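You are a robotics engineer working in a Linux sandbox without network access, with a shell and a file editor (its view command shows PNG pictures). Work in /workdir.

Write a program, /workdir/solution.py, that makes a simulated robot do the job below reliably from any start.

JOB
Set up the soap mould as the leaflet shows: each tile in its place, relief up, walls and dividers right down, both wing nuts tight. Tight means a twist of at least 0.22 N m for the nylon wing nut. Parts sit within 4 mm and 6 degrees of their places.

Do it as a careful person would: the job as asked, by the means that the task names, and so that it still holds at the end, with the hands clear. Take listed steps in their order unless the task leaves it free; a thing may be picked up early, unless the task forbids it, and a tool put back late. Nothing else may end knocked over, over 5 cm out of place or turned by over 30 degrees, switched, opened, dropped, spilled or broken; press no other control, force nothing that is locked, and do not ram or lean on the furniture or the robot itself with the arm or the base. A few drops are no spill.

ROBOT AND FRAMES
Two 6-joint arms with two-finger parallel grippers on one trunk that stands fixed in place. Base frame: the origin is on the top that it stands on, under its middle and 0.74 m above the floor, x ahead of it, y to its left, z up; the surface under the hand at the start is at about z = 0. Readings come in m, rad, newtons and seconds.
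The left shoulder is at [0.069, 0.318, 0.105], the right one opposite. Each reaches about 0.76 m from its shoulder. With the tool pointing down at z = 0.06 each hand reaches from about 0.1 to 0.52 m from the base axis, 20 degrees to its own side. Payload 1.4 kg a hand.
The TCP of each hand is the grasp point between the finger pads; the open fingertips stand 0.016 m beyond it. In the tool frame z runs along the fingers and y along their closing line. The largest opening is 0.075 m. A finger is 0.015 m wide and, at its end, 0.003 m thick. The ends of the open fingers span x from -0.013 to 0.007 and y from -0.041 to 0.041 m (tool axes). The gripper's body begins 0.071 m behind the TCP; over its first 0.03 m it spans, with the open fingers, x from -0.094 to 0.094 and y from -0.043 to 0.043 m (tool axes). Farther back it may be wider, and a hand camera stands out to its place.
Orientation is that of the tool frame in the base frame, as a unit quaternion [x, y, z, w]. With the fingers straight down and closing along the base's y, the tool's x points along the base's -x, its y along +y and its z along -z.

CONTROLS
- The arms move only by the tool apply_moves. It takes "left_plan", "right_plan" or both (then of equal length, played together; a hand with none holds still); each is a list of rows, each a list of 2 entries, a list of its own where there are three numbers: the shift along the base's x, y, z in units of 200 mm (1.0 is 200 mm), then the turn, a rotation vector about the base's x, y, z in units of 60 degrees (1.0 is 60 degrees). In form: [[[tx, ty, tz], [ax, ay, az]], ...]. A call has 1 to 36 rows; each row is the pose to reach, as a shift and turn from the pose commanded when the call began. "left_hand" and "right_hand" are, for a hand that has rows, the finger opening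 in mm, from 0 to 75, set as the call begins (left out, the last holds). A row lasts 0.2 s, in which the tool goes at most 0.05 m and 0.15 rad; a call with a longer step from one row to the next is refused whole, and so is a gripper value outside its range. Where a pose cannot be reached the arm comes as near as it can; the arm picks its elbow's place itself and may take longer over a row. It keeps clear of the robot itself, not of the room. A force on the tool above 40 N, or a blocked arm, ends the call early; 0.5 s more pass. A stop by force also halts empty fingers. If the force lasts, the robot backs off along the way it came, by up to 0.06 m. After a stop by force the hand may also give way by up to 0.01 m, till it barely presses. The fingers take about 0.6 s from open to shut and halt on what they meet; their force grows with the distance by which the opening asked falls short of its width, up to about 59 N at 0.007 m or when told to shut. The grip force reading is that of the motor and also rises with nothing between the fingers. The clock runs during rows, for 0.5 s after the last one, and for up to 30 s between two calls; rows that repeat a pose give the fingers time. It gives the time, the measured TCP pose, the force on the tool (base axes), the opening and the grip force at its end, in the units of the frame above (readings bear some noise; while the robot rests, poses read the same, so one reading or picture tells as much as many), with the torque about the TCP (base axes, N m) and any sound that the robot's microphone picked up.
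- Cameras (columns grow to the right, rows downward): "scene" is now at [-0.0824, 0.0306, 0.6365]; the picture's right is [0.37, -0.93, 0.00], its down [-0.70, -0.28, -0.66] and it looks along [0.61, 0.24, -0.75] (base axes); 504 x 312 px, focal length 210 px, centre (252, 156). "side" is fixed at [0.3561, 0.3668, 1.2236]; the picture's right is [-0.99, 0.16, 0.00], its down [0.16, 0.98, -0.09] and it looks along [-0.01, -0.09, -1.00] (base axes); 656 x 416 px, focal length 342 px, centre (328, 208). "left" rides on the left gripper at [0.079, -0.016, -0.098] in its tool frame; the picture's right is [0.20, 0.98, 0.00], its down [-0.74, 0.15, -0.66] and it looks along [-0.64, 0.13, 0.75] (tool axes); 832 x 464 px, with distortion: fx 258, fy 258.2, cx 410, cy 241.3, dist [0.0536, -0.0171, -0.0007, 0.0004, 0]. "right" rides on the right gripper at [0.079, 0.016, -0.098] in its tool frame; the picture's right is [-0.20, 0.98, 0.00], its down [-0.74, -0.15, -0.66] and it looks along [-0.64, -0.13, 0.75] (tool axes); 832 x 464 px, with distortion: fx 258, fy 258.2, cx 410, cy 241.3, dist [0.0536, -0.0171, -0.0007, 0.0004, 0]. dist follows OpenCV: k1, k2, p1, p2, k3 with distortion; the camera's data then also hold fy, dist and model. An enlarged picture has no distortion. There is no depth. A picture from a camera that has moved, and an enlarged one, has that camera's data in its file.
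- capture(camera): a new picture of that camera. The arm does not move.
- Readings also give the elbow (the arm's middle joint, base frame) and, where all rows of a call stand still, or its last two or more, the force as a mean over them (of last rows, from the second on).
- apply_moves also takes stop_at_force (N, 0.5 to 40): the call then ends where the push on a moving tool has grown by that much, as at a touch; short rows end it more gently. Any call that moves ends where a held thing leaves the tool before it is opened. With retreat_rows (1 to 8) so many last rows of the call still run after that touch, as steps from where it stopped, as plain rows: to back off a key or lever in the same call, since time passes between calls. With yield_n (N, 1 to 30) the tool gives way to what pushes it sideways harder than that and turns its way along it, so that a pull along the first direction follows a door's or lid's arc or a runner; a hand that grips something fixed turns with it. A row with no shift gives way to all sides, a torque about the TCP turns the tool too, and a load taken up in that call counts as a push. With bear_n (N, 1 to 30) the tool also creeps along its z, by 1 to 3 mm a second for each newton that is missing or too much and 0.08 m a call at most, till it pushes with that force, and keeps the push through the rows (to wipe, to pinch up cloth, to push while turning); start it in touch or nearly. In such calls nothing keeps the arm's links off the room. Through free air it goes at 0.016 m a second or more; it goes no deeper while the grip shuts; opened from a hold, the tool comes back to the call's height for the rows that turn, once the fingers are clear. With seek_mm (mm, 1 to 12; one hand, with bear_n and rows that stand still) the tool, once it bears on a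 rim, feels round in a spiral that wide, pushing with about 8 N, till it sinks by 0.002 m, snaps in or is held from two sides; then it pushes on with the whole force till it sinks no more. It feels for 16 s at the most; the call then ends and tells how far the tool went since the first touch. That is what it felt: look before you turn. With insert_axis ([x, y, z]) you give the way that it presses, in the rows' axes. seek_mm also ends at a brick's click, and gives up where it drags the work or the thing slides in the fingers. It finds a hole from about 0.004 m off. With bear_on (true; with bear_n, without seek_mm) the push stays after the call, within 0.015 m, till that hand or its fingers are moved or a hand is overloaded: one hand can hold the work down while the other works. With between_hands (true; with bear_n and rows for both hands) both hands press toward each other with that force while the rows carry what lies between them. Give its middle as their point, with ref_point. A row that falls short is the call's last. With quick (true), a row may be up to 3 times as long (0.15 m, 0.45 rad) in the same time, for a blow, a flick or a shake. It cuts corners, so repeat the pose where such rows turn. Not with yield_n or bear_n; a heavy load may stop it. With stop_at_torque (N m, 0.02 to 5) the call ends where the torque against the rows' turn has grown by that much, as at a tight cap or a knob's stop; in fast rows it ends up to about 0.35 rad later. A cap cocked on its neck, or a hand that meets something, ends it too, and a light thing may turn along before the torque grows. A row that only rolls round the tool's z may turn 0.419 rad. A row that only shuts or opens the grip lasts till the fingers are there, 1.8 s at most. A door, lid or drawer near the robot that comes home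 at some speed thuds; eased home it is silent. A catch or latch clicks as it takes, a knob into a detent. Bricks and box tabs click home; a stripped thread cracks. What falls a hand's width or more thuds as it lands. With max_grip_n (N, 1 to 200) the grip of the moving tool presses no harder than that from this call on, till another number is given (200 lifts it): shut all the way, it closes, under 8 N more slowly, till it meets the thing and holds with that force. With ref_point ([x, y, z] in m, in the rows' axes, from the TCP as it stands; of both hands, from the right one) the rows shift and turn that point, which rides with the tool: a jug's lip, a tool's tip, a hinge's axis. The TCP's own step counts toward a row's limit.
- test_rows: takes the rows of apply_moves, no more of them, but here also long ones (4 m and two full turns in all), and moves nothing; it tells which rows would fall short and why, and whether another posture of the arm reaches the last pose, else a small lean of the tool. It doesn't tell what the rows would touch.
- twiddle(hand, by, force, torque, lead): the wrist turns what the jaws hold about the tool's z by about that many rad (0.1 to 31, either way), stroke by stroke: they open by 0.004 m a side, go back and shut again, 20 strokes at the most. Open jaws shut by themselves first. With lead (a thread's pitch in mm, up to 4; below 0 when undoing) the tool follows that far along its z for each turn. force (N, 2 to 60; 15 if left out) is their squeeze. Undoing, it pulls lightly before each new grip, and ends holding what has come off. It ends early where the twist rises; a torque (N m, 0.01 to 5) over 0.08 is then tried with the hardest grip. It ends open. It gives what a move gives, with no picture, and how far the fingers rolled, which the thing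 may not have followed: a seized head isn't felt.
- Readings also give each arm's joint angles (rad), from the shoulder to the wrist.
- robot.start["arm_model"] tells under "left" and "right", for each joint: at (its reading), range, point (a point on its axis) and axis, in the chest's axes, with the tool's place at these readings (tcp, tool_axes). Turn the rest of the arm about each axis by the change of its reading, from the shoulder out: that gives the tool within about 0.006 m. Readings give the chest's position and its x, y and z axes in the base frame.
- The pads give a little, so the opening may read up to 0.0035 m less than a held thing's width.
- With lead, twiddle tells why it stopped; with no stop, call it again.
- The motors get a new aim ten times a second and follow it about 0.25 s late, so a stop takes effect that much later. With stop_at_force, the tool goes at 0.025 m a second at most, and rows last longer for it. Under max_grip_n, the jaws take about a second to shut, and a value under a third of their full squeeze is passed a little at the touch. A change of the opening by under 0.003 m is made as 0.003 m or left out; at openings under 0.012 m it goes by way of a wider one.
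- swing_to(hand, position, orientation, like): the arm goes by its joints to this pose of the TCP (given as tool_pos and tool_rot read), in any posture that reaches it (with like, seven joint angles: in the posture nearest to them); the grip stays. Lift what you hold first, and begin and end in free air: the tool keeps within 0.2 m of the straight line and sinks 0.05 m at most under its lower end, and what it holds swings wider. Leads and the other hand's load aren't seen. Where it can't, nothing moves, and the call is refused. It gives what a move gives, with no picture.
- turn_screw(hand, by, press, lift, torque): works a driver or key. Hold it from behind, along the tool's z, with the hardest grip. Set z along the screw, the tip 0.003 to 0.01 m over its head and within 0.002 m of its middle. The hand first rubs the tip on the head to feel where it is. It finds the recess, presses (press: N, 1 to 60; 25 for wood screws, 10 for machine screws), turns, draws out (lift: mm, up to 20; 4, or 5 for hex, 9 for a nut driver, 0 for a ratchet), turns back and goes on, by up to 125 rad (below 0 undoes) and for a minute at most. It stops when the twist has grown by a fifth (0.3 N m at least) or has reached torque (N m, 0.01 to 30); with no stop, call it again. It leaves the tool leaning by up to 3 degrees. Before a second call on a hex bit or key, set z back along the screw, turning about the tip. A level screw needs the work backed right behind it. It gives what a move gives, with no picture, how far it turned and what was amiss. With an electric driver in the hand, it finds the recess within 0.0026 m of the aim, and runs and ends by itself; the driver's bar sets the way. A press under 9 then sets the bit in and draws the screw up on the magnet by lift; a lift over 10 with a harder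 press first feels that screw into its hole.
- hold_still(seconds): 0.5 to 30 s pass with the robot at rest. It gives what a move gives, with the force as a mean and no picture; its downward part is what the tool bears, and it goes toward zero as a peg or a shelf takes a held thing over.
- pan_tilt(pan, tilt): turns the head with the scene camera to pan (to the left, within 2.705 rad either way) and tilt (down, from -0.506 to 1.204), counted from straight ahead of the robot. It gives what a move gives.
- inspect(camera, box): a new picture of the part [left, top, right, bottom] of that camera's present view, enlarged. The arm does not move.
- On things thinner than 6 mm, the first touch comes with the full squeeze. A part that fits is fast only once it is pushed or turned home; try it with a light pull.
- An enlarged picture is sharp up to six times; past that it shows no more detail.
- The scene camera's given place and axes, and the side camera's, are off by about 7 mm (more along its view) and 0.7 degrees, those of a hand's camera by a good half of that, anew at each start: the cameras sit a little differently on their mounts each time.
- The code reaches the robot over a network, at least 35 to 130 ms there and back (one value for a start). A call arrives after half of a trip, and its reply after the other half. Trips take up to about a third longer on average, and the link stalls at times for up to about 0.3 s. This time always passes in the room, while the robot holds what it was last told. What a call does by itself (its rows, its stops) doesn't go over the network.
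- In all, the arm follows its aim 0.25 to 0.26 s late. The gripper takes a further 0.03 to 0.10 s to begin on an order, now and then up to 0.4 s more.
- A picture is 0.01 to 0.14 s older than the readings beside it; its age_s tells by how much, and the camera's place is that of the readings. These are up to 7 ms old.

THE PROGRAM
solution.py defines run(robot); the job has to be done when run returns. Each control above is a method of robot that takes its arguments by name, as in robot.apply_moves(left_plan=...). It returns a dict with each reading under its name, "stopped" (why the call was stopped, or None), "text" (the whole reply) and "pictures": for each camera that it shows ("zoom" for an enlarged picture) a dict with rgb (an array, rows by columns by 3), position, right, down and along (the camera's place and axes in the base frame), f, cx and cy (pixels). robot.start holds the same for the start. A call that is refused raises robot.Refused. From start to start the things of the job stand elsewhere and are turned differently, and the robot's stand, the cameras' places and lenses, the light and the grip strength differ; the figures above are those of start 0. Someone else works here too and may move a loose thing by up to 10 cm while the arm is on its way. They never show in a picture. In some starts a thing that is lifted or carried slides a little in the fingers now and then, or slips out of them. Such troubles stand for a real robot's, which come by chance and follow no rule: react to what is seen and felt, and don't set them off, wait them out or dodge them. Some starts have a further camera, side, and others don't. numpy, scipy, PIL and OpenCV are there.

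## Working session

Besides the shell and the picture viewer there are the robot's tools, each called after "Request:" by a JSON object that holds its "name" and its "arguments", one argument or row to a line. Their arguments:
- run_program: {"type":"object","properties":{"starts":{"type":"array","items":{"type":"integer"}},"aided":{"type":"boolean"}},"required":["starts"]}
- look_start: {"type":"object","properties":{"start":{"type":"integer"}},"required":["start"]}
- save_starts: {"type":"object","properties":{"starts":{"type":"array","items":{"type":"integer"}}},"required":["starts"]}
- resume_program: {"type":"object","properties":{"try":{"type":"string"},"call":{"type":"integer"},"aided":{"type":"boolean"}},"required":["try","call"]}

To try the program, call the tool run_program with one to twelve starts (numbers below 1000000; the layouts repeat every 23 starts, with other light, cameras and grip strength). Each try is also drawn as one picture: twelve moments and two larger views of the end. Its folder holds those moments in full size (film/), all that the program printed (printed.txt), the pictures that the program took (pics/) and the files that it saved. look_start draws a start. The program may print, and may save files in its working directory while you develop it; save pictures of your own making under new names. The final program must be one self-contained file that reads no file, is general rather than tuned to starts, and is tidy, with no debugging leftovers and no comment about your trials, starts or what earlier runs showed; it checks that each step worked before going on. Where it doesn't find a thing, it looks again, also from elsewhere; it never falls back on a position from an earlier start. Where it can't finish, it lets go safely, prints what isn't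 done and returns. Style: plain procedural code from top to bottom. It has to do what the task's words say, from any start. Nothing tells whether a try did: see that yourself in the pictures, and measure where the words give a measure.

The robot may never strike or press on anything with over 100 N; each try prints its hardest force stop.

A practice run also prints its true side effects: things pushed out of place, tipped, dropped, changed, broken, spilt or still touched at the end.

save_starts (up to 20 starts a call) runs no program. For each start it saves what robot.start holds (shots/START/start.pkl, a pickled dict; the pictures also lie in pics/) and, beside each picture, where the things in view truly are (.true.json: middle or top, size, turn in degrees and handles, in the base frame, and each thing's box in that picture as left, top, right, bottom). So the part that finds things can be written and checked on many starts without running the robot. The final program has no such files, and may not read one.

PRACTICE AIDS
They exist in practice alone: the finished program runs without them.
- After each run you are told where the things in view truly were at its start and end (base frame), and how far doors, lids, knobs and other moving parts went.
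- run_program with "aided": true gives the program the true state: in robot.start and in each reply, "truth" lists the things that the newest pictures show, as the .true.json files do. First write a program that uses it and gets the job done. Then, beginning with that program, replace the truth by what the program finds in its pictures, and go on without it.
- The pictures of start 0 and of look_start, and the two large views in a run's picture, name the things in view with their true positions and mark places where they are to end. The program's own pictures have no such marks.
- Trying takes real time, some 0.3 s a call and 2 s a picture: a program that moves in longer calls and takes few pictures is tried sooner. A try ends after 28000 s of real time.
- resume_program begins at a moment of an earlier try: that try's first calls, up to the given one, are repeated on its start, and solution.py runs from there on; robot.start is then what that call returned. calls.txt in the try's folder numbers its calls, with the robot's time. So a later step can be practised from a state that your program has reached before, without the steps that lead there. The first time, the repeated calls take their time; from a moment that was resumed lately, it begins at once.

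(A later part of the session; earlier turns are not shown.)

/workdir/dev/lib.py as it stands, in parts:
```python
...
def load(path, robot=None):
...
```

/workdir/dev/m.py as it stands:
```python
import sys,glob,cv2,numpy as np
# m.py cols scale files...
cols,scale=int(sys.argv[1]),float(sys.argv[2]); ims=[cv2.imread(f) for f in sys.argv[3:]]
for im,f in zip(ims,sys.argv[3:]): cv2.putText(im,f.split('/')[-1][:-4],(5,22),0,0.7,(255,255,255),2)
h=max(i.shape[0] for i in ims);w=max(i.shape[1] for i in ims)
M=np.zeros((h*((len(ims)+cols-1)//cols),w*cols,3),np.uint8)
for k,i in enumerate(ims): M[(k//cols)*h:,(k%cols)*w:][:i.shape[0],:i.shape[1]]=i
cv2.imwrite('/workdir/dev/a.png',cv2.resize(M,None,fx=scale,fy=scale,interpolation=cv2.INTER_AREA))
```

Request:
{"name": "run_program", "arguments": {
  "starts": [4611,4613,4614,4615,4616,4622]
}}

```text
start 4611: the program ran to its end; ended at 2398 s after 1357 calls; force stops 0; side effects: none; picture: runs/074_start4611/film.png
truly, at the start (base frame, m): mould base middle [0.337, 0.031, 0.047], turned 68.0 degrees; flower tile middle [0.301, -0.223, 0.007], turned -26.0 degrees; sun tile middle [0.69, -0.255, 0.007], turned 13.0 degrees; leaf tile middle [0.42, -0.379, 0.007], turned 134.0 degrees; leaf tile middle [0.515, -0.202, 0.007], turned 175.0 degrees; sun tile middle [0.418, -0.252, 0.007], turned 8.0 degrees; flower tile middle [0.525, -0.423, 0.007], turned -174.0 degrees; long divider middle [0.429, 0.342, 0.03], turned 20.0 degrees; side wall middle [0.347, 0.226, 0.025], turned -1.0 degrees; end block middle [0.238, -0.374, 0.025], turned 86.0 degrees; short divider middle [0.347, 0.364, 0.03], turned 20.0 degrees; clamp cleat middle [0.187, 0.414, 0.012], turned 180.0 degrees; side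 wall middle [0.38, 0.27, 0.025], turned 0.0 degrees; end block middle [0.416, -0.532, 0.025], turned 92.0 degrees; short divider middle [0.479, 0.411, 0.03], turned 20.0 degrees; clamp cleat middle [0.463, 0.501, 0.012], turned -82.0 degrees
truly, at the end (base frame, m): mould base middle [0.336, 0.031, 0.047], turned 68.0 degrees; flower tile middle [0.333, -0.046, 0.025], turned 68.0 degrees; sun tile middle [0.361, 0.021, 0.025], turned 68.0 degrees; leaf tile middle [0.284, -0.026, 0.025], turned -112.0 degrees; leaf tile middle [0.388, 0.089, 0.025], turned -112.0 degrees; sun tile middle [0.312, 0.041, 0.025], turned 67.0 degrees; flower tile middle [0.339, 0.109, 0.025], turned -112.0 degrees; long divider middle [0.336, 0.031, 0.043], turned 67.0 degrees; side wall middle [0.39, 0.01, 0.043], turned -113.0 degrees; end block middle [0.289, -0.082, 0.043], turned -112.0 degrees; short divider middle [0.35, 0.065, 0.043], turned -22.0 degrees; clamp cleat middle [0.382, 0.144, 0.07], turned 67.0 degrees; side wall middle [0.282, 0.054, 0.043], turned -112.0 degrees; end block middle [0.383, 0.144, 0.043], turned 67.0 degrees; short divider middle [0.322, -0.002, 0.043], turned -23.0 degrees; clamp cleat middle [0.288, -0.083, 0.07], turned -112.0 degrees
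Setback: the wall slipped out of the fingers
Setback: the wall slipped out of the fingers
Setback: no way is found to take the next part
Setback: the nut is not where it was seen
Setback: no way is found to take the next part
Setback: no way is found to take the next part
nut 1 is tightened to 0.38 N m
nut 2 is tightened to 0.54 N m
The mould is set up.

start 4613: the program ran to its end; ended at 1589 s after 934 calls; force stops 0; side effects: none; picture: runs/074_start4613/film.png
truly, at the start (base frame, m): mould base middle [0.278, 0.202, 0.047], turned -89.0 degrees; flower tile middle [0.439, 0.049, 0.007], turned -132.0 degrees; sun tile middle [0.642, -0.026, 0.007], turned -164.0 degrees; leaf tile middle [0.411, -0.143, 0.007], turned -27.0 degrees; leaf tile middle [0.505, -0.031, 0.007], turned -1.0 degrees; sun tile middle [0.399, -0.042, 0.007], turned -3.0 degrees; flower tile middle [0.543, -0.183, 0.007], turned 105.0 degrees; long divider middle [0.395, 0.519, 0.03], turned -5.0 degrees; side wall middle [0.407, 0.407, 0.025], turned -172.0 degrees; end block middle [0.387, -0.266, 0.025], turned -10.0 degrees; short divider middle [0.329, 0.574, 0.03], turned -5.0 degrees; clamp cleat middle [0.251, 0.727, 0.012], turned 137.0 degrees; side wall middle [0.389, 0.461, 0.025], turned 1.0 degrees; end block middle [0.283, -0.075, 0.025], turned -146.0 degrees; short divider middle [0.469, 0.561, 0.03], turned -5.0 degrees; clamp cleat middle [0.425, 0.692, 0.012], turned 17.0 degrees
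truly, at the end (base frame, m): mould base middle [0.279, 0.202, 0.047], turned -89.0 degrees; flower tile middle [0.251, 0.275, 0.025], turned -89.0 degrees; sun tile middle [0.252, 0.202, 0.025], turned -89.0 degrees; leaf tile middle [0.254, 0.129, 0.025], turned 92.0 degrees; leaf tile middle [0.305, 0.276, 0.025], turned 91.0 degrees; sun tile middle [0.306, 0.203, 0.025], turned -89.0 degrees; flower tile middle [0.307, 0.13, 0.025], turned -89.0 degrees; long divider middle [0.28, 0.202, 0.043], turned -89.0 degrees; side wall middle [0.22, 0.201, 0.043], turned 91.0 degrees; end block middle [0.278, 0.326, 0.043], turned 90.0 degrees; short divider middle [0.28, 0.165, 0.043], turned 1.0 degrees; clamp cleat middle [0.281, 0.079, 0.07], turned 91.0 degrees; side wall middle [0.338, 0.204, 0.043], turned -89.0 degrees; end block middle [0.281, 0.079, 0.043], turned -87.0 degrees; short divider middle [0.28, 0.238, 0.043], turned 1.0 degrees; clamp cleat middle [0.277, 0.324, 0.07], turned 91.0 degrees
nut 2 is tightened to 0.38 N m
nut 1 is tightened to 0.41 N m
The mould is set up.

start 4614: the program ran to its end; ended at 1607 s after 974 calls; force stops 0; side effects: none; picture: runs/074_start4614/film.png
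truly, at the start (base frame, m): mould base middle [0.311, 0.025, 0.047], turned -99.0 degrees; flower tile middle [0.463, -0.116, 0.007], turned 0.0 degrees; sun tile middle [0.514, -0.316, 0.007], turned 137.0 degrees; leaf tile middle [0.303, -0.35, 0.007], turned 6.0 degrees; leaf tile middle [0.503, -0.188, 0.007], turned 10.0 degrees; sun tile middle [0.382, -0.291, 0.007], turned 82.0 degrees; flower tile middle [0.485, -0.416, 0.007], turned 61.0 degrees; long divider middle [0.329, 0.331, 0.03], turned 10.0 degrees; side wall middle [0.335, 0.226, 0.025], turned -5.0 degrees; end block middle [0.313, -0.518, 0.025], turned -180.0 degrees; short divider middle [0.252, 0.367, 0.03], turned 10.0 degrees; clamp cleat middle [0.241, 0.529, 0.012], turned -38.0 degrees; side wall middle [0.38, 0.27, 0.025], turned 0.0 degrees; end block middle [0.197, -0.315, 0.025], turned 90.0 degrees; short divider middle [0.39, 0.39, 0.03], turned 10.0 degrees; clamp cleat middle [0.477, 0.507, 0.012], turned -47.0 degrees
truly, at the end (base frame, m): mould base middle [0.311, 0.025, 0.047], turned -99.0 degrees; flower tile middle [0.296, 0.101, 0.025], turned 81.0 degrees; sun tile middle [0.337, 0.021, 0.025], turned -100.0 degrees; leaf tile middle [0.272, -0.042, 0.025], turned 80.0 degrees; leaf tile middle [0.349, 0.093, 0.025], turned 81.0 degrees; sun tile middle [0.284, 0.029, 0.025], turned 81.0 degrees; flower tile middle [0.325, -0.051, 0.025], turned -100.0 degrees; long divider middle [0.31, 0.025, 0.043], turned -99.0 degrees; side wall middle [0.368, 0.015, 0.043], turned -99.0 degrees; end block middle [0.291, -0.096, 0.043], turned -99.0 degrees; short divider middle [0.316, 0.061, 0.043], turned -10.0 degrees; clamp cleat middle [0.33, 0.146, 0.07], turned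 -99.0 degrees; side wall middle [0.252, 0.035, 0.043], turned 81.0 degrees; end block middle [0.331, 0.146, 0.043], turned 81.0 degrees; short divider middle [0.304, -0.011, 0.043], turned -10.0 degrees; clamp cleat middle [0.29, -0.096, 0.07], turned -99.0 degrees
Setback: the flower slipped out of the fingers
Setback: the flower is not where it was seen
nut 2 is tightened to 0.48 N m
nut 1 is tightened to 0.37 N m
The mould is set up.

start 4615: the program ran to its end; ended at 1777 s after 1063 calls; force stops 0; side effects: none; picture: runs/074_start4615/film.png
truly, at the start (base frame, m): mould base middle [0.255, 0.103, 0.047], turned 164.0 degrees; flower tile middle [0.426, -0.07, 0.007], turned -135.0 degrees; sun tile middle [0.591, -0.213, 0.007], turned 2.0 degrees; leaf tile middle [0.236, -0.245, 0.007], turned 67.0 degrees; leaf tile middle [0.552, -0.128, 0.007], turned -35.0 degrees; sun tile middle [0.316, -0.192, 0.007], turned 99.0 degrees; flower tile middle [0.563, -0.306, 0.007], turned 150.0 degrees; long divider middle [0.371, 0.386, 0.03], turned -1.0 degrees; side wall middle [0.295, 0.276, 0.025], turned 2.0 degrees; end block middle [0.292, -0.073, 0.025], turned -118.0 degrees; short divider middle [0.302, 0.435, 0.03], turned -1.0 degrees; clamp cleat middle [0.275, 0.547, 0.012], turned 114.0 degrees; side wall middle [0.314, 0.332, 0.025], turned 0.0 degrees; end block middle [0.413, -0.383, 0.025], turned 127.0 degrees; short divider middle [0.442, 0.432, 0.03], turned -1.0 degrees; clamp cleat middle [0.471, 0.521, 0.012], turned -60.0 degrees
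truly, at the end (base frame, m): mould base middle [0.255, 0.103, 0.047], turned 164.0 degrees; flower tile middle [0.178, 0.098, 0.025], turned 164.0 degrees; sun tile middle [0.262, 0.129, 0.025], turned -16.0 degrees; leaf tile middle [0.318, 0.058, 0.025], turned 164.0 degrees; leaf tile middle [0.192, 0.149, 0.025], turned 164.0 degrees; sun tile middle [0.248, 0.078, 0.025], turned 164.0 degrees; flower tile middle [0.333, 0.109, 0.025], turned 164.0 degrees; long divider middle [0.254, 0.103, 0.043], turned -16.0 degrees; side wall middle [0.239, 0.047, 0.043], turned 164.0 degrees; end block middle [0.137, 0.137, 0.043], turned 164.0 degrees; short divider middle [0.29, 0.092, 0.043], turned 74.0 degrees; clamp cleat middle [0.137, 0.137, 0.07], turned -16.0 degrees; side wall middle [0.271, 0.16, 0.043], turned -16.0 degrees; end block middle [0.374, 0.07, 0.043], turned -15.0 degrees; short divider middle [0.219, 0.112, 0.043], turned -106.0 degrees; clamp cleat middle [0.373, 0.07, 0.07], turned 164.0 degrees
nut 1 is tightened to 0.42 N m
nut 2 is tightened to 0.37 N m
The mould is set up.

start 4616: the program ran to its end; ended at 1743 s after 1073 calls; force stops 0; side effects: none; picture: runs/074_start4616/film.png
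truly, at the start (base frame, m): mould base middle [0.279, 0.04, 0.047], turned 87.0 degrees; flower tile middle [0.425, -0.135, 0.007], turned -17.0 degrees; sun tile middle [0.475, -0.258, 0.007], turned 3.0 degrees; leaf tile middle [0.426, -0.346, 0.007], turned 8.0 degrees; leaf tile middle [0.521, -0.194, 0.007], turned -2.0 degrees; sun tile middle [0.379, -0.257, 0.007], turned 133.0 degrees; flower tile middle [0.616, -0.25, 0.007], turned 55.0 degrees; long divider middle [0.324, 0.316, 0.03], turned -2.0 degrees; side wall middle [0.362, 0.229, 0.025], turned -2.0 degrees; end block middle [0.21, -0.342, 0.025], turned -42.0 degrees; short divider middle [0.255, 0.366, 0.03], turned -2.0 degrees; clamp cleat middle [0.156, 0.447, 0.012], turned 93.0 degrees; side wall middle [0.364, 0.274, 0.025], turned 2.0 degrees; end block middle [0.408, -0.436, 0.025], turned -58.0 degrees; short divider middle [0.395, 0.362, 0.03], turned -2.0 degrees; clamp cleat middle [0.404, 0.575, 0.012], turned 73.0 degrees
truly, at the end (base frame, m): mould base middle [0.279, 0.04, 0.047], turned 86.0 degrees; flower tile middle [0.3, -0.034, 0.025], turned 86.0 degrees; sun tile middle [0.305, 0.038, 0.025], turned 86.0 degrees; leaf tile middle [0.247, -0.031, 0.025], turned 86.0 degrees; leaf tile middle [0.31, 0.111, 0.025], turned 86.0 degrees; sun tile middle [0.252, 0.042, 0.025], turned -94.0 degrees; flower tile middle [0.257, 0.115, 0.025], turned 87.0 degrees; long divider middle [0.279, 0.04, 0.043], turned -94.0 degrees; side wall middle [0.22, 0.044, 0.043], turned 86.0 degrees; end block middle [0.287, 0.163, 0.043], turned 87.0 degrees; short divider middle [0.281, 0.076, 0.043], turned -4.0 degrees; clamp cleat middle [0.287, 0.162, 0.07], turned 86.0 degrees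; side wall middle [0.338, 0.036, 0.043], turned -94.0 degrees; end block middle [0.271, -0.083, 0.043], turned -94.0 degrees; short divider middle [0.276, 0.004, 0.043], turned -4.0 degrees; clamp cleat middle [0.271, -0.082, 0.07], turned 87.0 degrees
Setback: the wall slipped out of the fingers
nut 2 is tightened to 0.38 N m
nut 1 is tightened to 0.37 N m
The mould is set up.

start 4622: the program ran to its end; ended at 1609 s after 980 calls; force stops 0; side effects: none; picture: runs/074_start4622/film.png
truly, at the start (base frame, m): mould base middle [0.289, 0.016, 0.047], turned -175.0 degrees; flower tile middle [0.313, -0.158, 0.007], turned -130.0 degrees; sun tile middle [0.527, -0.254, 0.007], turned -26.0 degrees; leaf tile middle [0.339, -0.344, 0.007], turned 0.0 degrees; leaf tile middle [0.476, -0.132, 0.007], turned -111.0 degrees; sun tile middle [0.299, -0.247, 0.007], turned 15.0 degrees; flower tile middle [0.631, -0.262, 0.007], turned -24.0 degrees; long divider middle [0.359, 0.329, 0.03], turned 4.0 degrees; side wall middle [0.322, 0.168, 0.025], turned 3.0 degrees; end block middle [0.291, -0.534, 0.025], turned 128.0 degrees; short divider middle [0.286, 0.372, 0.03], turned 4.0 degrees; clamp cleat middle [0.273, 0.494, 0.012], turned -83.0 degrees; side wall middle [0.293, 0.249, 0.025], turned 16.0 degrees; end block middle [0.441, -0.51, 0.025], turned 61.0 degrees; short divider middle [0.426, 0.381, 0.03], turned 4.0 degrees; clamp cleat middle [0.483, 0.456, 0.012], turned -82.0 degrees
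truly, at the end (base frame, m): mould base middle [0.289, 0.017, 0.047], turned -175.0 degrees; flower tile middle [0.219, -0.017, 0.025], turned -175.0 degrees; sun tile middle [0.286, 0.043, 0.025], turned 5.0 degrees; leaf tile middle [0.214, 0.037, 0.025], turned 5.0 degrees; leaf tile middle [0.364, -0.003, 0.025], turned -175.0 degrees; sun tile middle [0.291, -0.01, 0.025], turned 5.0 degrees; flower tile middle [0.359, 0.05, 0.025], turned 6.0 degrees; long divider middle [0.288, 0.016, 0.043], turned 5.0 degrees; side wall middle [0.294, -0.042, 0.043], turned -175.0 degrees; end block middle [0.412, 0.028, 0.043], turned 6.0 degrees; short divider middle [0.252, 0.012, 0.043], turned -85.0 degrees; clamp cleat middle [0.166, 0.006, 0.07], turned -175.0 degrees; side wall middle [0.283, 0.075, 0.043], turned 5.0 degrees; end block middle [0.166, 0.006, 0.043], turned -175.0 degrees; short divider middle [0.325, 0.019, 0.043], turned -85.0 degrees; clamp cleat middle [0.41, 0.028, 0.07], turned -175.0 degrees
Setback: the sun is not where it was seen
nut 2 is tightened to 0.41 N m
nut 1 is tightened to 0.39 N m
The mould is set up.
```

```bash
cd /workdir; grep -n "pan_tilt" runs/074_start4611/calls.txt | awk '{printf "%s(%ss) ", $1,$2}' | sed 's/[0-9]*://g'; echo; ls runs/074_start4611/film; python dev/m.py 3 0.8 runs/074_*/film/11_*.png; cp dev/a.png dev/b.png; python dev/m.py 4 0.62 runs/074_start4611/film/0[4-9]*.png runs/074_start4611/film/1*.png
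```

```text
5(10.7s) 10(13.0s) 16(18.4s) 23(28.3s) 340(554.7s) 345(556.9s) 351(566.4s) 358(576.3s) 393(675.8s) 398(678.2s) 404(686.8s) 411(696.8s) 758(1232.4s) 763(1234.7s) 1014(1708.1s) 1019(1710.4s) 1025(1718.4s) 1032(1728.4s) 1048(1782.7s) 1053(1785.0s) 1059(1793.1s) 1066(1803.1s) 1081(1842.1s) 1086(1844.4s) 1092(1852.4s) 1099(1862.4s) 1115(1906.5s) 1120(1908.7s) 1126(1916.8s) 1133(1926.9s) 
00_0s.png
01_72s.png
02_127s.png
03_233s.png
04_364s.png
05_565s.png
06_805s.png
07_1050s.png
08_1303s.png
09_1606s.png
10_1995s.png
11_2398s.png
```

View /workdir/dev/b.png

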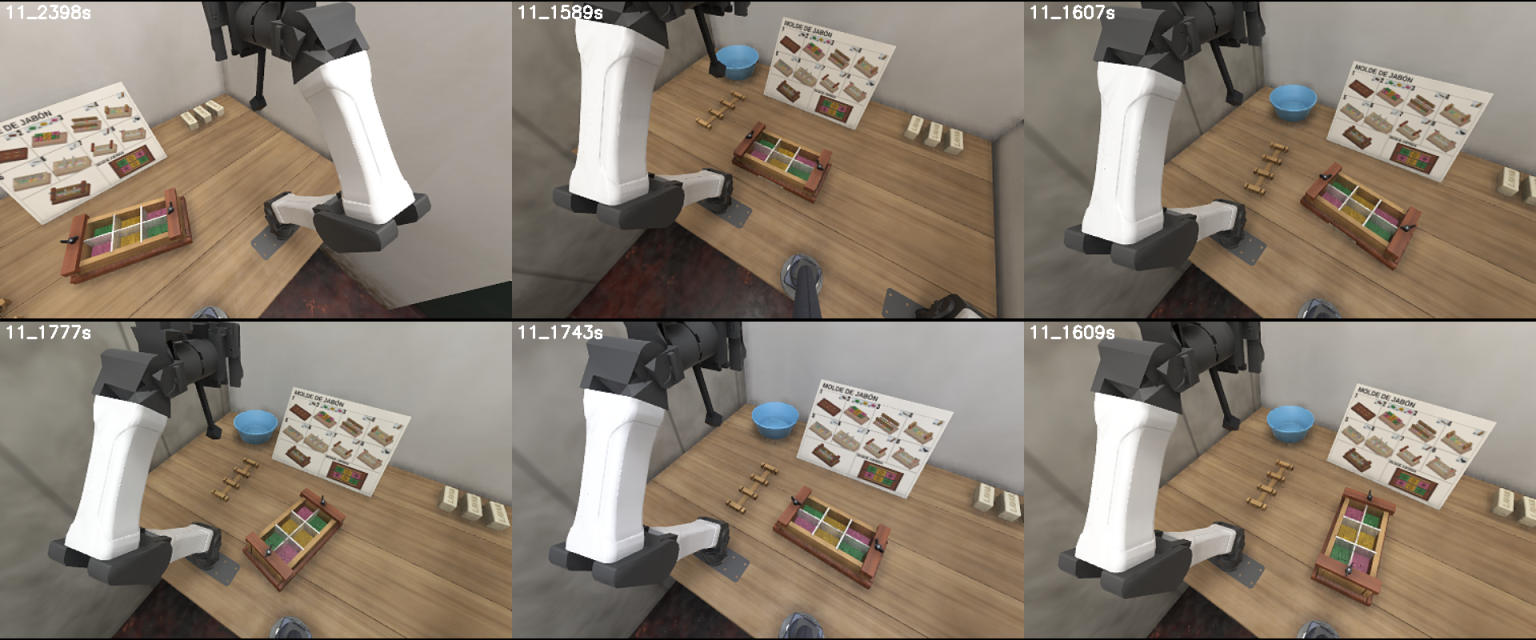

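View /workdir/dev/a.png

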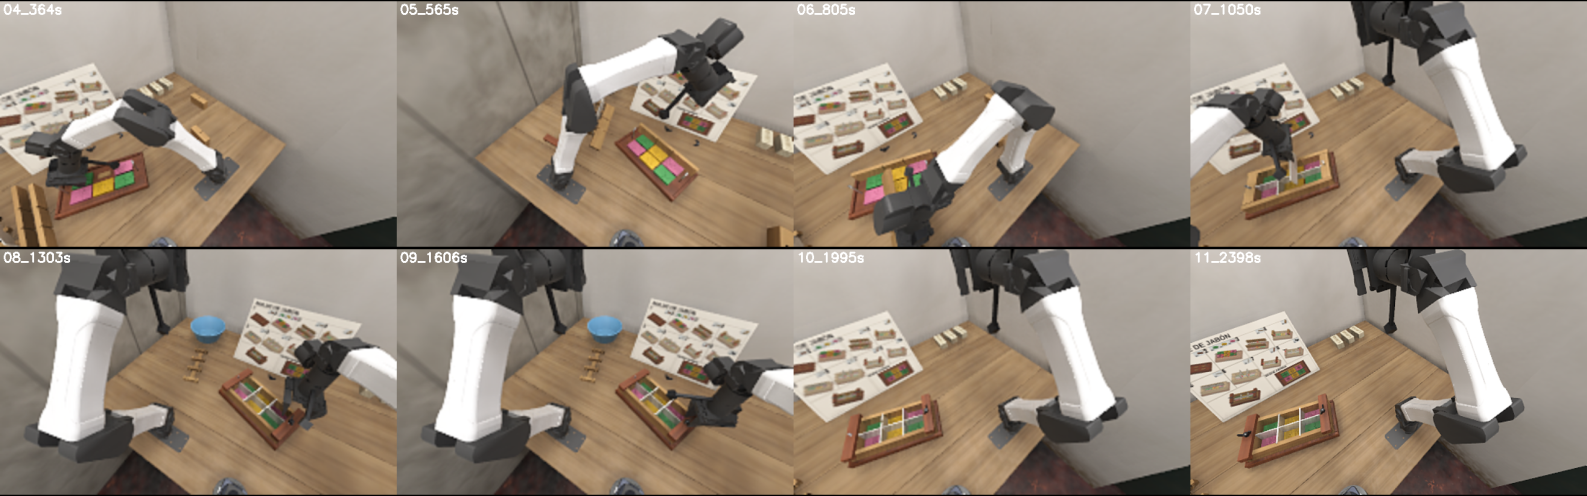

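```bash
cd /workdir && python - <<'E'
import glob,json,os
out=[]
for f in sorted(glob.glob('runs/074_start4611/pics/*_zoom.json'),key=lambda f:int(os.path.basename(f).split('_')[0])):
    n=int(os.path.basename(f).split('_')[0]); j=json.load(open(f))
    if 1085<n<1330 and j['position'][2]<0.55: out.append((n,[round(x,3) for x in j['position']],j['f']))
for o in out: print(o)
E
```

```text
(1099, [0.289, 0.049, 0.209], 489.4)
(1101, [0.455, 0.268, 0.182], 497.5)
(1104, [0.411, -0.087, 0.065], 1163.4)
(1134, [0.33, 0.185, 0.182], 456.2)
(1136, [0.267, 0.015, 0.186], 515.9)
(1138, [0.215, 0.084, 0.203], 472.6)
(1140, [0.366, 0.129, 0.237], 396.0)
(1167, [0.248, 0.03, 0.163], 549.0)
(1169, [0.39, 0.27, 0.144], 608.8)
(1173, [0.158, -0.05, 0.162], 550.3)
(1175, [0.222, -0.273, 0.183], 445.7)
(1202, [0.3, 0.148, 0.211], 490.0)
(1204, [0.271, 0.143, 0.162], 546.5)
(1206, [0.518, 0.097, 0.196], 1054.6)
(1229, [0.246, 0.266, 0.064], 1030.9)
(1237, [0.341, 0.14, 0.265], 1057.1)
(1239, [0.341, 0.14, 0.265], 337.9)
(1244, [0.339, 0.132, 0.247], 913.4)
(1246, [0.339, 0.132, 0.247], 329.1)
(1249, [0.34, 0.131, 0.245], 920.3)
(1251, [0.34, 0.131, 0.245], 333.0)
(1258, [0.338, 0.134, 0.246], 927.4)
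(1260, [0.338, 0.134, 0.246], 333.0)
(1263, [0.338, 0.134, 0.245], 906.5)
(1265, [0.338, 0.134, 0.245], 333.7)
(1272, [0.34, 0.136, 0.242], 893.1)
(1274, [0.34, 0.136, 0.242], 324.8)
(1280, [0.362, 0.059, 0.228], 569.0)
(1288, [0.359, 0.054, 0.203], 561.4)
(1296, [0.361, 0.059, 0.201], 544.2)
(1304, [0.36, 0.057, 0.203], 556.4)
(1312, [0.361, 0.057, 0.202], 553.8)
(1319, [0.362, 0.057, 0.203], 556.4)
(1327, [0.36, 0.057, 0.202], 556.4)
```

```bash
cd /workdir/runs/074_start4611/pics && python /workdir/dev/m.py 4 0.46 $(for n in 1099 1101 1104 1134 1136 1138 1140 1167 1169 1173 1175 1202 1204 1206 1229 1237; do echo $PWD/${n}_zoom.png; done); python -c "
from PIL import Image; print(Image.open('/workdir/dev/a.png').size)"
```

```text
(1531, 848)
```

View /workdir/dev/a.png

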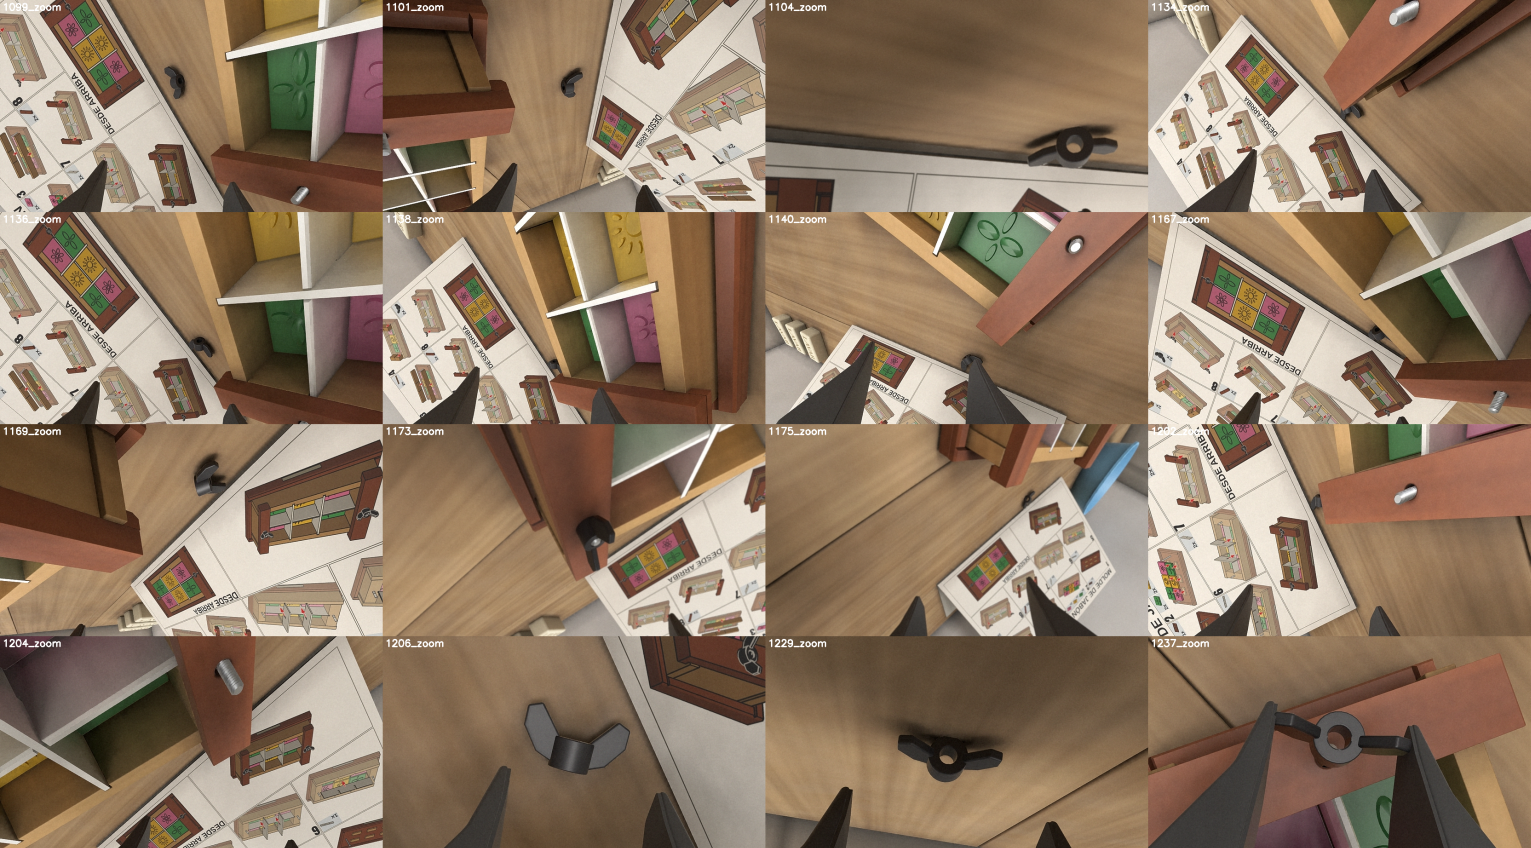

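```bash
cd /workdir && for f in runs/0[5-7]*/printed.txt; do n=$(grep -c "no way is found" $f); s=$(echo $f | sed 's/.*start\([0-9]*\).*/\1/'); [ $n -gt 0 ] && echo "$f layout $((s%23)) x$n: $(tail -1 $f | cut -c1-50)"; done; echo; for r in runs/0[5-7]*; do s=${r##*start}; [ $((s%23)) = 11 ] && { echo "== $r $(tail -1 $r/printed.txt | cut -c1-40)"; [ -f $r/trace.txt ] && grep "plan_move nut\|plan_move None" $r/trace.txt | cut -c1-120; }; done; sed -n 289,328p src/4_planning.py
```

```text
runs/052_start106/printed.txt layout 14 x14: Not done: nut 2 is not in place
runs/064_start135/printed.txt layout 20 x7: Not done: long divider 1 is not in place; short di
runs/065_start161/printed.txt layout 0 x12: Not done: flower 2 is not in place; wall 1 is not 
runs/074_start4611/printed.txt layout 11 x3: The mould is set up.

== runs/051_start103 
== runs/052_start103 The mould is set up.
608 plan_move nut 1 right g33 bench cost 9.8 [289 -474 7]
625 plan_move nut 1 right g41 seat cost 5.2 [292 -74 87]
820 plan_move nut 2 right gNone rough cost 3.6 [318 -190 7]
822 plan_move nut 2 right gNone rough cost 3.1 [378 -191 7]
855 plan_move nut 2 right g89 seat cost 5.2 [384 153 87]
== runs/056_start126 The mould is set up.
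582 plan_move nut 2 right g32 bench cost 11.1 [215 -209 7]
597 plan_move nut 2 left g42 seat cost 5.1 [391 141 87]
797 plan_move nut 1 right gNone rough cost 3.1 [340 -195 7]
841 plan_move nut 1 right g35 bench cost 7.4 [289 -205 7]
853 plan_move nut 1 right g42 seat cost 5.1 [294 -84 88]
== runs/063_start126 
== runs/069_start149 The mould is set up.
541 plan_move nut 2 right g33 bench cost 10.3 [245 -290 7]
559 plan_move nut 2 left g42 seat cost 5.4 [394 147 87]
691 plan_move nut 1 right gNone rough cost 3.0 [378 -191 7]
695 plan_move nut 1 right gNone rough cost 2.9 [375 -196 7]
728 plan_move nut 1 right g42 seat cost 5.2 [302 -80 88]
== runs/074_start4611 The mould is set up.
    rests holds pairs of turns, as let go and as at rest."""
    places = [(x, y) for x in np.arange(0.14, 0.53, 0.035) for y in np.arange(-0.48, 0.6, 0.04)]
    shifts, spots = pose(p=np.c_[places, np.zeros(len(places))]), []
    balls = part_balls(kind, pose())
    for yaw in np.arange(12) * np.pi / 6:
        for held, rest in rests:
            held, rest = (shifts @ resting(kind, rz(yaw) @ R) for R in (held, rest))
            room = clearance(rest, balls, around, bench=False)
            spots += [(held[k], rest[k], 2 * (1 - room[k] / 0.04) ** 2) for k in np.nonzero(room > 0.014)[0]]
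    spots = [spots[k] for k in np.random.default_rng(0).permutation(len(spots))[:900]]
    return [np.array(column) for column in zip(*spots)]


def seat_costs(job, name, seat, around):
    """The poses in which a part fits a seat, and for each the costs of leaving it there."""
    kind = job["kind"][name]
    turns = [pose(rz(a)) for a in np.arange(12) * np.pi / 6] if kind == "nut" else alike(kind)
    goals = [job["poses"]["base"] @ seat @ turn for turn in turns]
    return goals, np.array([grasp_costs(job, name, goal, around, seat=True) for goal in goals])


def shunned(job, kind, tools):
    """An extra cost for each grasp (arms by tool poses on the part) that is much like one which has failed."""
    costs = np.zeros((len(ARMS), len(tools)))
    for failed in job["failed"].get(kind, []):
        change = tools - np.array([turn @ failed["tool"] for turn in alike(kind)])[:, None]
        gap = (norm(change[..., :3, 3]) / 0.03 + norm(norm(change[..., :3, :3]))).min(0)
        costs[ARMS.index(failed["arm"])] += 2 * np.maximum(1 - gap, 0)
    return costs


# ---------------------------------------------------------------- planning a move
# A plan names a part, a grasp and a goal. There the part goes into a seat, to the other hand or onto the bench.

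def plan_by_way_of_bench(job, name, taking, leaving, around):
    """The first of several moves that bring a part to its seat with new grips in between, or None."""
    kind = job["kind"][name]
    table, rests = GRASPS[kind], [(np.eye(3), np.eye(3))]
    if kind == "nut":
        rests = [(rx(a), np.eye(3)) for a in np.radians([-15, 0, 15])] + [(rx(np.pi / 2),) * 2]
```

Request:
{"name": "run_program", "arguments": {
  "starts": [4617,4618,4619,4620,4621,4634]
}}

```text
start 4617: the program ran to its end; ended at 1657 s after 985 calls; force stops 0; side effects: none; picture: runs/075_start4617/film.png
truly, at the start (base frame, m): mould base middle [0.287, 0.178, 0.047], turned -96.0 degrees; flower tile middle [0.334, -0.039, 0.007], turned 18.0 degrees; sun tile middle [0.483, -0.129, 0.007], turned -5.0 degrees; leaf tile middle [0.229, -0.215, 0.007], turned -131.0 degrees; leaf tile middle [0.452, -0.001, 0.007], turned -123.0 degrees; sun tile middle [0.333, -0.147, 0.007], turned 12.0 degrees; flower tile middle [0.443, -0.2, 0.007], turned 179.0 degrees; long divider middle [0.312, 0.463, 0.03], turned 1.0 degrees; side wall middle [0.321, 0.373, 0.025], turned 4.0 degrees; end block middle [0.194, -0.071, 0.025], turned -139.0 degrees; short divider middle [0.241, 0.51, 0.03], turned 1.0 degrees; clamp cleat middle [0.272, 0.658, 0.012], turned -32.0 degrees; side wall middle [0.33, 0.42, 0.025], turned 0.0 degrees; end block middle [0.306, -0.318, 0.025], turned 107.0 degrees; short divider middle [0.381, 0.513, 0.03], turned 1.0 degrees; clamp cleat middle [0.402, 0.699, 0.012], turned 149.0 degrees
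truly, at the end (base frame, m): mould base middle [0.287, 0.179, 0.047], turned -95.0 degrees; flower tile middle [0.267, 0.254, 0.025], turned -95.0 degrees; sun tile middle [0.313, 0.176, 0.025], turned -95.0 degrees; leaf tile middle [0.32, 0.249, 0.025], turned -96.0 degrees; leaf tile middle [0.253, 0.109, 0.025], turned -95.0 degrees; sun tile middle [0.26, 0.181, 0.025], turned 85.0 degrees; flower tile middle [0.306, 0.104, 0.025], turned -95.0 degrees; long divider middle [0.287, 0.178, 0.043], turned -96.0 degrees; side wall middle [0.345, 0.173, 0.043], turned -95.0 degrees; end block middle [0.275, 0.056, 0.043], turned -96.0 degrees; short divider middle [0.284, 0.141, 0.043], turned -5.0 degrees; clamp cleat middle [0.298, 0.301, 0.07], turned -96.0 degrees; side wall middle [0.228, 0.184, 0.043], turned 85.0 degrees; end block middle [0.299, 0.301, 0.043], turned 84.0 degrees; short divider middle [0.291, 0.215, 0.043], turned -5.0 degrees; clamp cleat middle [0.275, 0.056, 0.07], turned 84.0 degrees
Setback: the leaf is not where it was seen
Setback: the fingers do not get around the cleat
Setback: the left arm was stopped on its way: out of reach
nut 1 is tightened to 0.37 N m
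nut 2 is tightened to 0.40 N m
The mould is set up.

start 4618: the program ran to its end; ended at 1906 s after 1123 calls; force stops 0; side effects: none; picture: runs/075_start4618/film.png
truly, at the start (base frame, m): mould base middle [0.26, 0.025, 0.047], turned 79.0 degrees; flower tile middle [0.423, -0.227, 0.007], turned -22.0 degrees; sun tile middle [0.519, -0.271, 0.007], turned -18.0 degrees; leaf tile middle [0.365, -0.344, 0.007], turned 55.0 degrees; leaf tile middle [0.501, -0.125, 0.007], turned -82.0 degrees; sun tile middle [0.231, -0.204, 0.007], turned -136.0 degrees; flower tile middle [0.517, -0.385, 0.007], turned 165.0 degrees; long divider middle [0.393, 0.31, 0.03], turned 1.0 degrees; side wall middle [0.325, 0.223, 0.025], turned 0.0 degrees; end block middle [0.187, -0.293, 0.025], turned 88.0 degrees; short divider middle [0.322, 0.357, 0.03], turned 1.0 degrees; clamp cleat middle [0.159, 0.422, 0.012], turned -23.0 degrees; side wall middle [0.396, 0.267, 0.025], turned 3.0 degrees; end block middle [0.47, -0.493, 0.025], turned -63.0 degrees; short divider middle [0.462, 0.359, 0.03], turned 1.0 degrees; clamp cleat middle [0.412, 0.497, 0.012], turned 121.0 degrees
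truly, at the end (base frame, m): mould base middle [0.259, 0.025, 0.047], turned 79.0 degrees; flower tile middle [0.271, -0.051, 0.025], turned 79.0 degrees; sun tile middle [0.285, 0.02, 0.025], turned 79.0 degrees; leaf tile middle [0.219, -0.041, 0.025], turned 79.0 degrees; leaf tile middle [0.299, 0.092, 0.025], turned 79.0 degrees; sun tile middle [0.233, 0.03, 0.025], turned -101.0 degrees; flower tile middle [0.247, 0.102, 0.025], turned -101.0 degrees; long divider middle [0.258, 0.025, 0.043], turned -101.0 degrees; side wall middle [0.202, 0.036, 0.043], turned 79.0 degrees; end block middle [0.283, 0.145, 0.043], turned 78.0 degrees; short divider middle [0.252, -0.011, 0.043], turned -11.0 degrees; clamp cleat middle [0.236, -0.096, 0.07], turned 79.0 degrees; side wall middle [0.317, 0.013, 0.043], turned -101.0 degrees; end block middle [0.236, -0.095, 0.043], turned -102.0 degrees; short divider middle [0.266, 0.06, 0.043], turned -11.0 degrees; clamp cleat middle [0.283, 0.145, 0.07], turned 79.0 degrees
Setback: a wall stands too far in for the end block
Setback: the block is not where it was seen
nut 1 is tightened to 0.41 N m
nut 2 is tightened to 0.42 N m
The mould is set up.

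start 4619: the program ran to its end; ended at 1762 s after 1024 calls; force stops 0; side effects: none; picture: runs/075_start4619/film.png
truly, at the start (base frame, m): mould base middle [0.326, 0.229, 0.047], turned -91.0 degrees; flower tile middle [0.312, 0.007, 0.007], turned -28.0 degrees; sun tile middle [0.548, -0.047, 0.007], turned -1.0 degrees; leaf tile middle [0.373, -0.127, 0.007], turned 6.0 degrees; leaf tile middle [0.517, 0.051, 0.007], turned -71.0 degrees; sun tile middle [0.418, -0.056, 0.007], turned -10.0 degrees; flower tile middle [0.529, -0.17, 0.007], turned 57.0 degrees; long divider middle [0.393, 0.508, 0.03], turned -2.0 degrees; side wall middle [0.341, 0.411, 0.025], turned -2.0 degrees; end block middle [0.293, -0.115, 0.025], turned 14.0 degrees; short divider middle [0.324, 0.558, 0.03], turned -2.0 degrees; clamp cleat middle [0.347, 0.726, 0.012], turned -179.0 degrees; side wall middle [0.428, 0.457, 0.025], turned 4.0 degrees; end block middle [0.154, 0.042, 0.025], turned 97.0 degrees; short divider middle [0.464, 0.554, 0.03], turned -2.0 degrees; clamp cleat middle [0.474, 0.677, 0.012], turned 39.0 degrees
truly, at the end (base frame, m): mould base middle [0.324, 0.229, 0.047], turned -91.0 degrees; flower tile middle [0.298, 0.302, 0.025], turned -91.0 degrees; sun tile middle [0.351, 0.229, 0.025], turned 89.0 degrees; leaf tile middle [0.296, 0.156, 0.025], turned 89.0 degrees; leaf tile middle [0.352, 0.302, 0.025], turned 89.0 degrees; sun tile middle [0.297, 0.229, 0.025], turned -92.0 degrees; flower tile middle [0.349, 0.156, 0.025], turned 89.0 degrees; long divider middle [0.325, 0.229, 0.043], turned 89.0 degrees; side wall middle [0.265, 0.23, 0.043], turned 89.0 degrees; end block middle [0.322, 0.107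, 0.043], turned -91.0 degrees; short divider middle [0.325, 0.265, 0.043], turned -1.0 degrees; clamp cleat middle [0.326, 0.351, 0.07], turned 89.0 degrees; side wall middle [0.383, 0.228, 0.043], turned -91.0 degrees; end block middle [0.326, 0.352, 0.043], turned 88.0 degrees; short divider middle [0.324, 0.192, 0.043], turned -1.0 degrees; clamp cleat middle [0.321, 0.106, 0.07], turned -91.0 degrees
Setback: the fingers do not get around the cleat
nut 1 is tightened to 0.39 N m
nut 2 is tightened to 0.39 N m
The mould is set up.

start 4620: the program ran to its end; ended at 1746 s after 1002 calls; force stops 0; side effects: none; picture: runs/075_start4620/film.png
truly, at the start (base frame, m): mould base middle [0.336, 0.113, 0.047], turned -92.0 degrees; flower tile middle [0.252, -0.147, 0.007], turned 68.0 degrees; sun tile middle [0.523, -0.21, 0.007], turned 7.0 degrees; leaf tile middle [0.429, -0.24, 0.007], turned 178.0 degrees; leaf tile middle [0.503, -0.029, 0.007], turned 27.0 degrees; sun tile middle [0.406, -0.16, 0.007], turned -25.0 degrees; flower tile middle [0.619, -0.145, 0.007], turned 170.0 degrees; long divider middle [0.353, 0.422, 0.03], turned 0.0 degrees; side wall middle [0.314, 0.295, 0.025], turned 2.0 degrees; end block middle [0.39, -0.401, 0.025], turned 57.0 degrees; short divider middle [0.283, 0.47, 0.03], turned 0.0 degrees; clamp cleat middle [0.23, 0.601, 0.012], turned 110.0 degrees; side wall middle [0.406, 0.344, 0.025], turned -3.0 degrees; end block middle [0.121, -0.082, 0.025], turned -34.0 degrees; short divider middle [0.423, 0.469, 0.03], turned 0.0 degrees; clamp cleat middle [0.438, 0.54, 0.012], turned -90.0 degrees
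truly, at the end (base frame, m): mould base middle [0.334, 0.113, 0.047], turned -92.0 degrees; flower tile middle [0.311, 0.187, 0.025], turned 87.0 degrees; sun tile middle [0.361, 0.112, 0.025], turned -92.0 degrees; leaf tile middle [0.305, 0.041, 0.025], turned -92.0 degrees; leaf tile middle [0.364, 0.185, 0.025], turned 87.0 degrees; sun tile middle [0.308, 0.114, 0.025], turned 88.0 degrees; flower tile middle [0.358, 0.039, 0.025], turned -92.0 degrees; long divider middle [0.334, 0.112, 0.043], turned -92.0 degrees; side wall middle [0.393, 0.111, 0.043], turned -92.0 degrees; end block middle [0.329, -0.01, 0.043], turned -92.0 degrees; short divider middle [0.332, 0.076, 0.043], turned -2.0 degrees; clamp cleat middle [0.339, 0.235, 0.07], turned 88.0 degrees; side wall middle [0.276, 0.115, 0.043], turned 88.0 degrees; end block middle [0.339, 0.236, 0.043], turned 88.0 degrees; short divider middle [0.335, 0.149, 0.043], turned -2.0 degrees; clamp cleat middle [0.329, -0.01, 0.07], turned -92.0 degrees
Setback: the leaf is not where it was seen
Setback: the cleat slipped out of the fingers
nut 1 is tightened to 0.42 N m
nut 2 is tightened to 0.41 N m
The mould is set up.

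start 4621: the program ran to its end; ended at 1587 s after 951 calls; force stops 0; side effects: none; picture: runs/075_start4621/film.png
truly, at the start (base frame, m): mould base middle [0.219, 0.131, 0.047], turned 96.0 degrees; flower tile middle [0.409, -0.057, 0.007], turned -5.0 degrees; sun tile middle [0.593, -0.139, 0.007], turned -2.0 degrees; leaf tile middle [0.382, -0.239, 0.007], turned -20.0 degrees; leaf tile middle [0.515, -0.053, 0.007], turned -14.0 degrees; sun tile middle [0.495, -0.141, 0.007], turned 157.0 degrees; flower tile middle [0.45, -0.331, 0.007], turned 169.0 degrees; long divider middle [0.395, 0.429, 0.03], turned -2.0 degrees; side wall middle [0.393, 0.326, 0.025], turned -1.0 degrees; end block middle [0.201, -0.206, 0.025], turned 62.0 degrees; short divider middle [0.326, 0.479, 0.03], turned -2.0 degrees; clamp cleat middle [0.169, 0.519, 0.012], turned -91.0 degrees; side wall middle [0.408, 0.38, 0.025], turned -1.0 degrees; end block middle [0.323, -0.115, 0.025], turned 167.0 degrees; short divider middle [0.466, 0.475, 0.03], turned -2.0 degrees; clamp cleat middle [0.485, 0.556, 0.012], turned -72.0 degrees
truly, at the end (base frame, m): mould base middle [0.218, 0.131, 0.047], turned 96.0 degrees; flower tile middle [0.184, 0.201, 0.025], turned -84.0 degrees; sun tile middle [0.245, 0.134, 0.025], turned 96.0 degrees; leaf tile middle [0.2, 0.056, 0.025], turned 96.0 degrees; leaf tile middle [0.237, 0.206, 0.025], turned 96.0 degrees; sun tile middle [0.192, 0.128, 0.025], turned -85.0 degrees; flower tile middle [0.253, 0.061, 0.025], turned -84.0 degrees; long divider middle [0.218, 0.131, 0.043], turned -84.0 degrees; side wall middle [0.277, 0.138, 0.043], turned -84.0 degrees; end block middle [0.206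, 0.254, 0.043], turned 96.0 degrees; short divider middle [0.222, 0.094, 0.043], turned 6.0 degrees; clamp cleat middle [0.205, 0.254, 0.07], turned -84.0 degrees; side wall middle [0.16, 0.125, 0.043], turned 96.0 degrees; end block middle [0.231, 0.008, 0.043], turned -84.0 degrees; short divider middle [0.215, 0.167, 0.043], turned 7.0 degrees; clamp cleat middle [0.232, 0.009, 0.07], turned -84.0 degrees
nut 2 is tightened to 0.39 N m
nut 1 is tightened to 0.38 N m
The mould is set up.

start 4634: the program ran to its end; ended at 2182 s after 1214 calls; force stops 0; side effects: none; picture: runs/075_start4634/film.png
truly, at the start (base frame, m): mould base middle [0.337, 0.031, 0.047], turned 68.0 degrees; flower tile middle [0.301, -0.223, 0.007], turned -26.0 degrees; sun tile middle [0.69, -0.255, 0.007], turned 13.0 degrees; leaf tile middle [0.42, -0.379, 0.007], turned 134.0 degrees; leaf tile middle [0.515, -0.202, 0.007], turned 175.0 degrees; sun tile middle [0.418, -0.252, 0.007], turned 8.0 degrees; flower tile middle [0.525, -0.423, 0.007], turned -174.0 degrees; long divider middle [0.429, 0.342, 0.03], turned 20.0 degrees; side wall middle [0.347, 0.226, 0.025], turned -1.0 degrees; end block middle [0.238, -0.374, 0.025], turned 86.0 degrees; short divider middle [0.347, 0.364, 0.03], turned 20.0 degrees; clamp cleat middle [0.187, 0.414, 0.012], turned 180.0 degrees; side wall middle [0.38, 0.27, 0.025], turned 0.0 degrees; end block middle [0.416, -0.532, 0.025], turned 92.0 degrees; short divider middle [0.479, 0.411, 0.03], turned 20.0 degrees; clamp cleat middle [0.463, 0.501, 0.012], turned -82.0 degrees
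truly, at the end (base frame, m): mould base middle [0.337, 0.031, 0.047], turned 68.0 degrees; flower tile middle [0.333, -0.046, 0.025], turned 67.0 degrees; sun tile middle [0.361, 0.021, 0.025], turned 68.0 degrees; leaf tile middle [0.284, -0.026, 0.025], turned -113.0 degrees; leaf tile middle [0.389, 0.089, 0.025], turned -112.0 degrees; sun tile middle [0.312, 0.042, 0.025], turned 67.0 degrees; flower tile middle [0.34, 0.109, 0.025], turned -113.0 degrees; long divider middle [0.336, 0.031, 0.043], turned 67.0 degrees; side wall middle [0.391, 0.008, 0.043], turned -113.0 degrees; end block middle [0.29, -0.081, 0.043], turned -112.0 degrees; short divider middle [0.322, -0.003, 0.043], turned -23.0 degrees; clamp cleat middle [0.289, -0.083, 0.07], turned 67.0 degrees; side wall middle [0.282, 0.053, 0.043], turned 68.0 degrees; end block middle [0.384, 0.145, 0.043], turned 67.0 degrees; short divider middle [0.351, 0.065, 0.043], turned -23.0 degrees; clamp cleat middle [0.384, 0.144, 0.07], turned -113.0 degrees
Setback: the fingers shut to 0.0 mm on the nut
Setback: the fingers shut to 0.0 mm on the nut
Setback: no way is found to take the next part
Setback: no way is found to take the next part
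nut 1 is tightened to 0.39 N m
nut 2 is tightened to 0.38 N m
The mould is set up.
```

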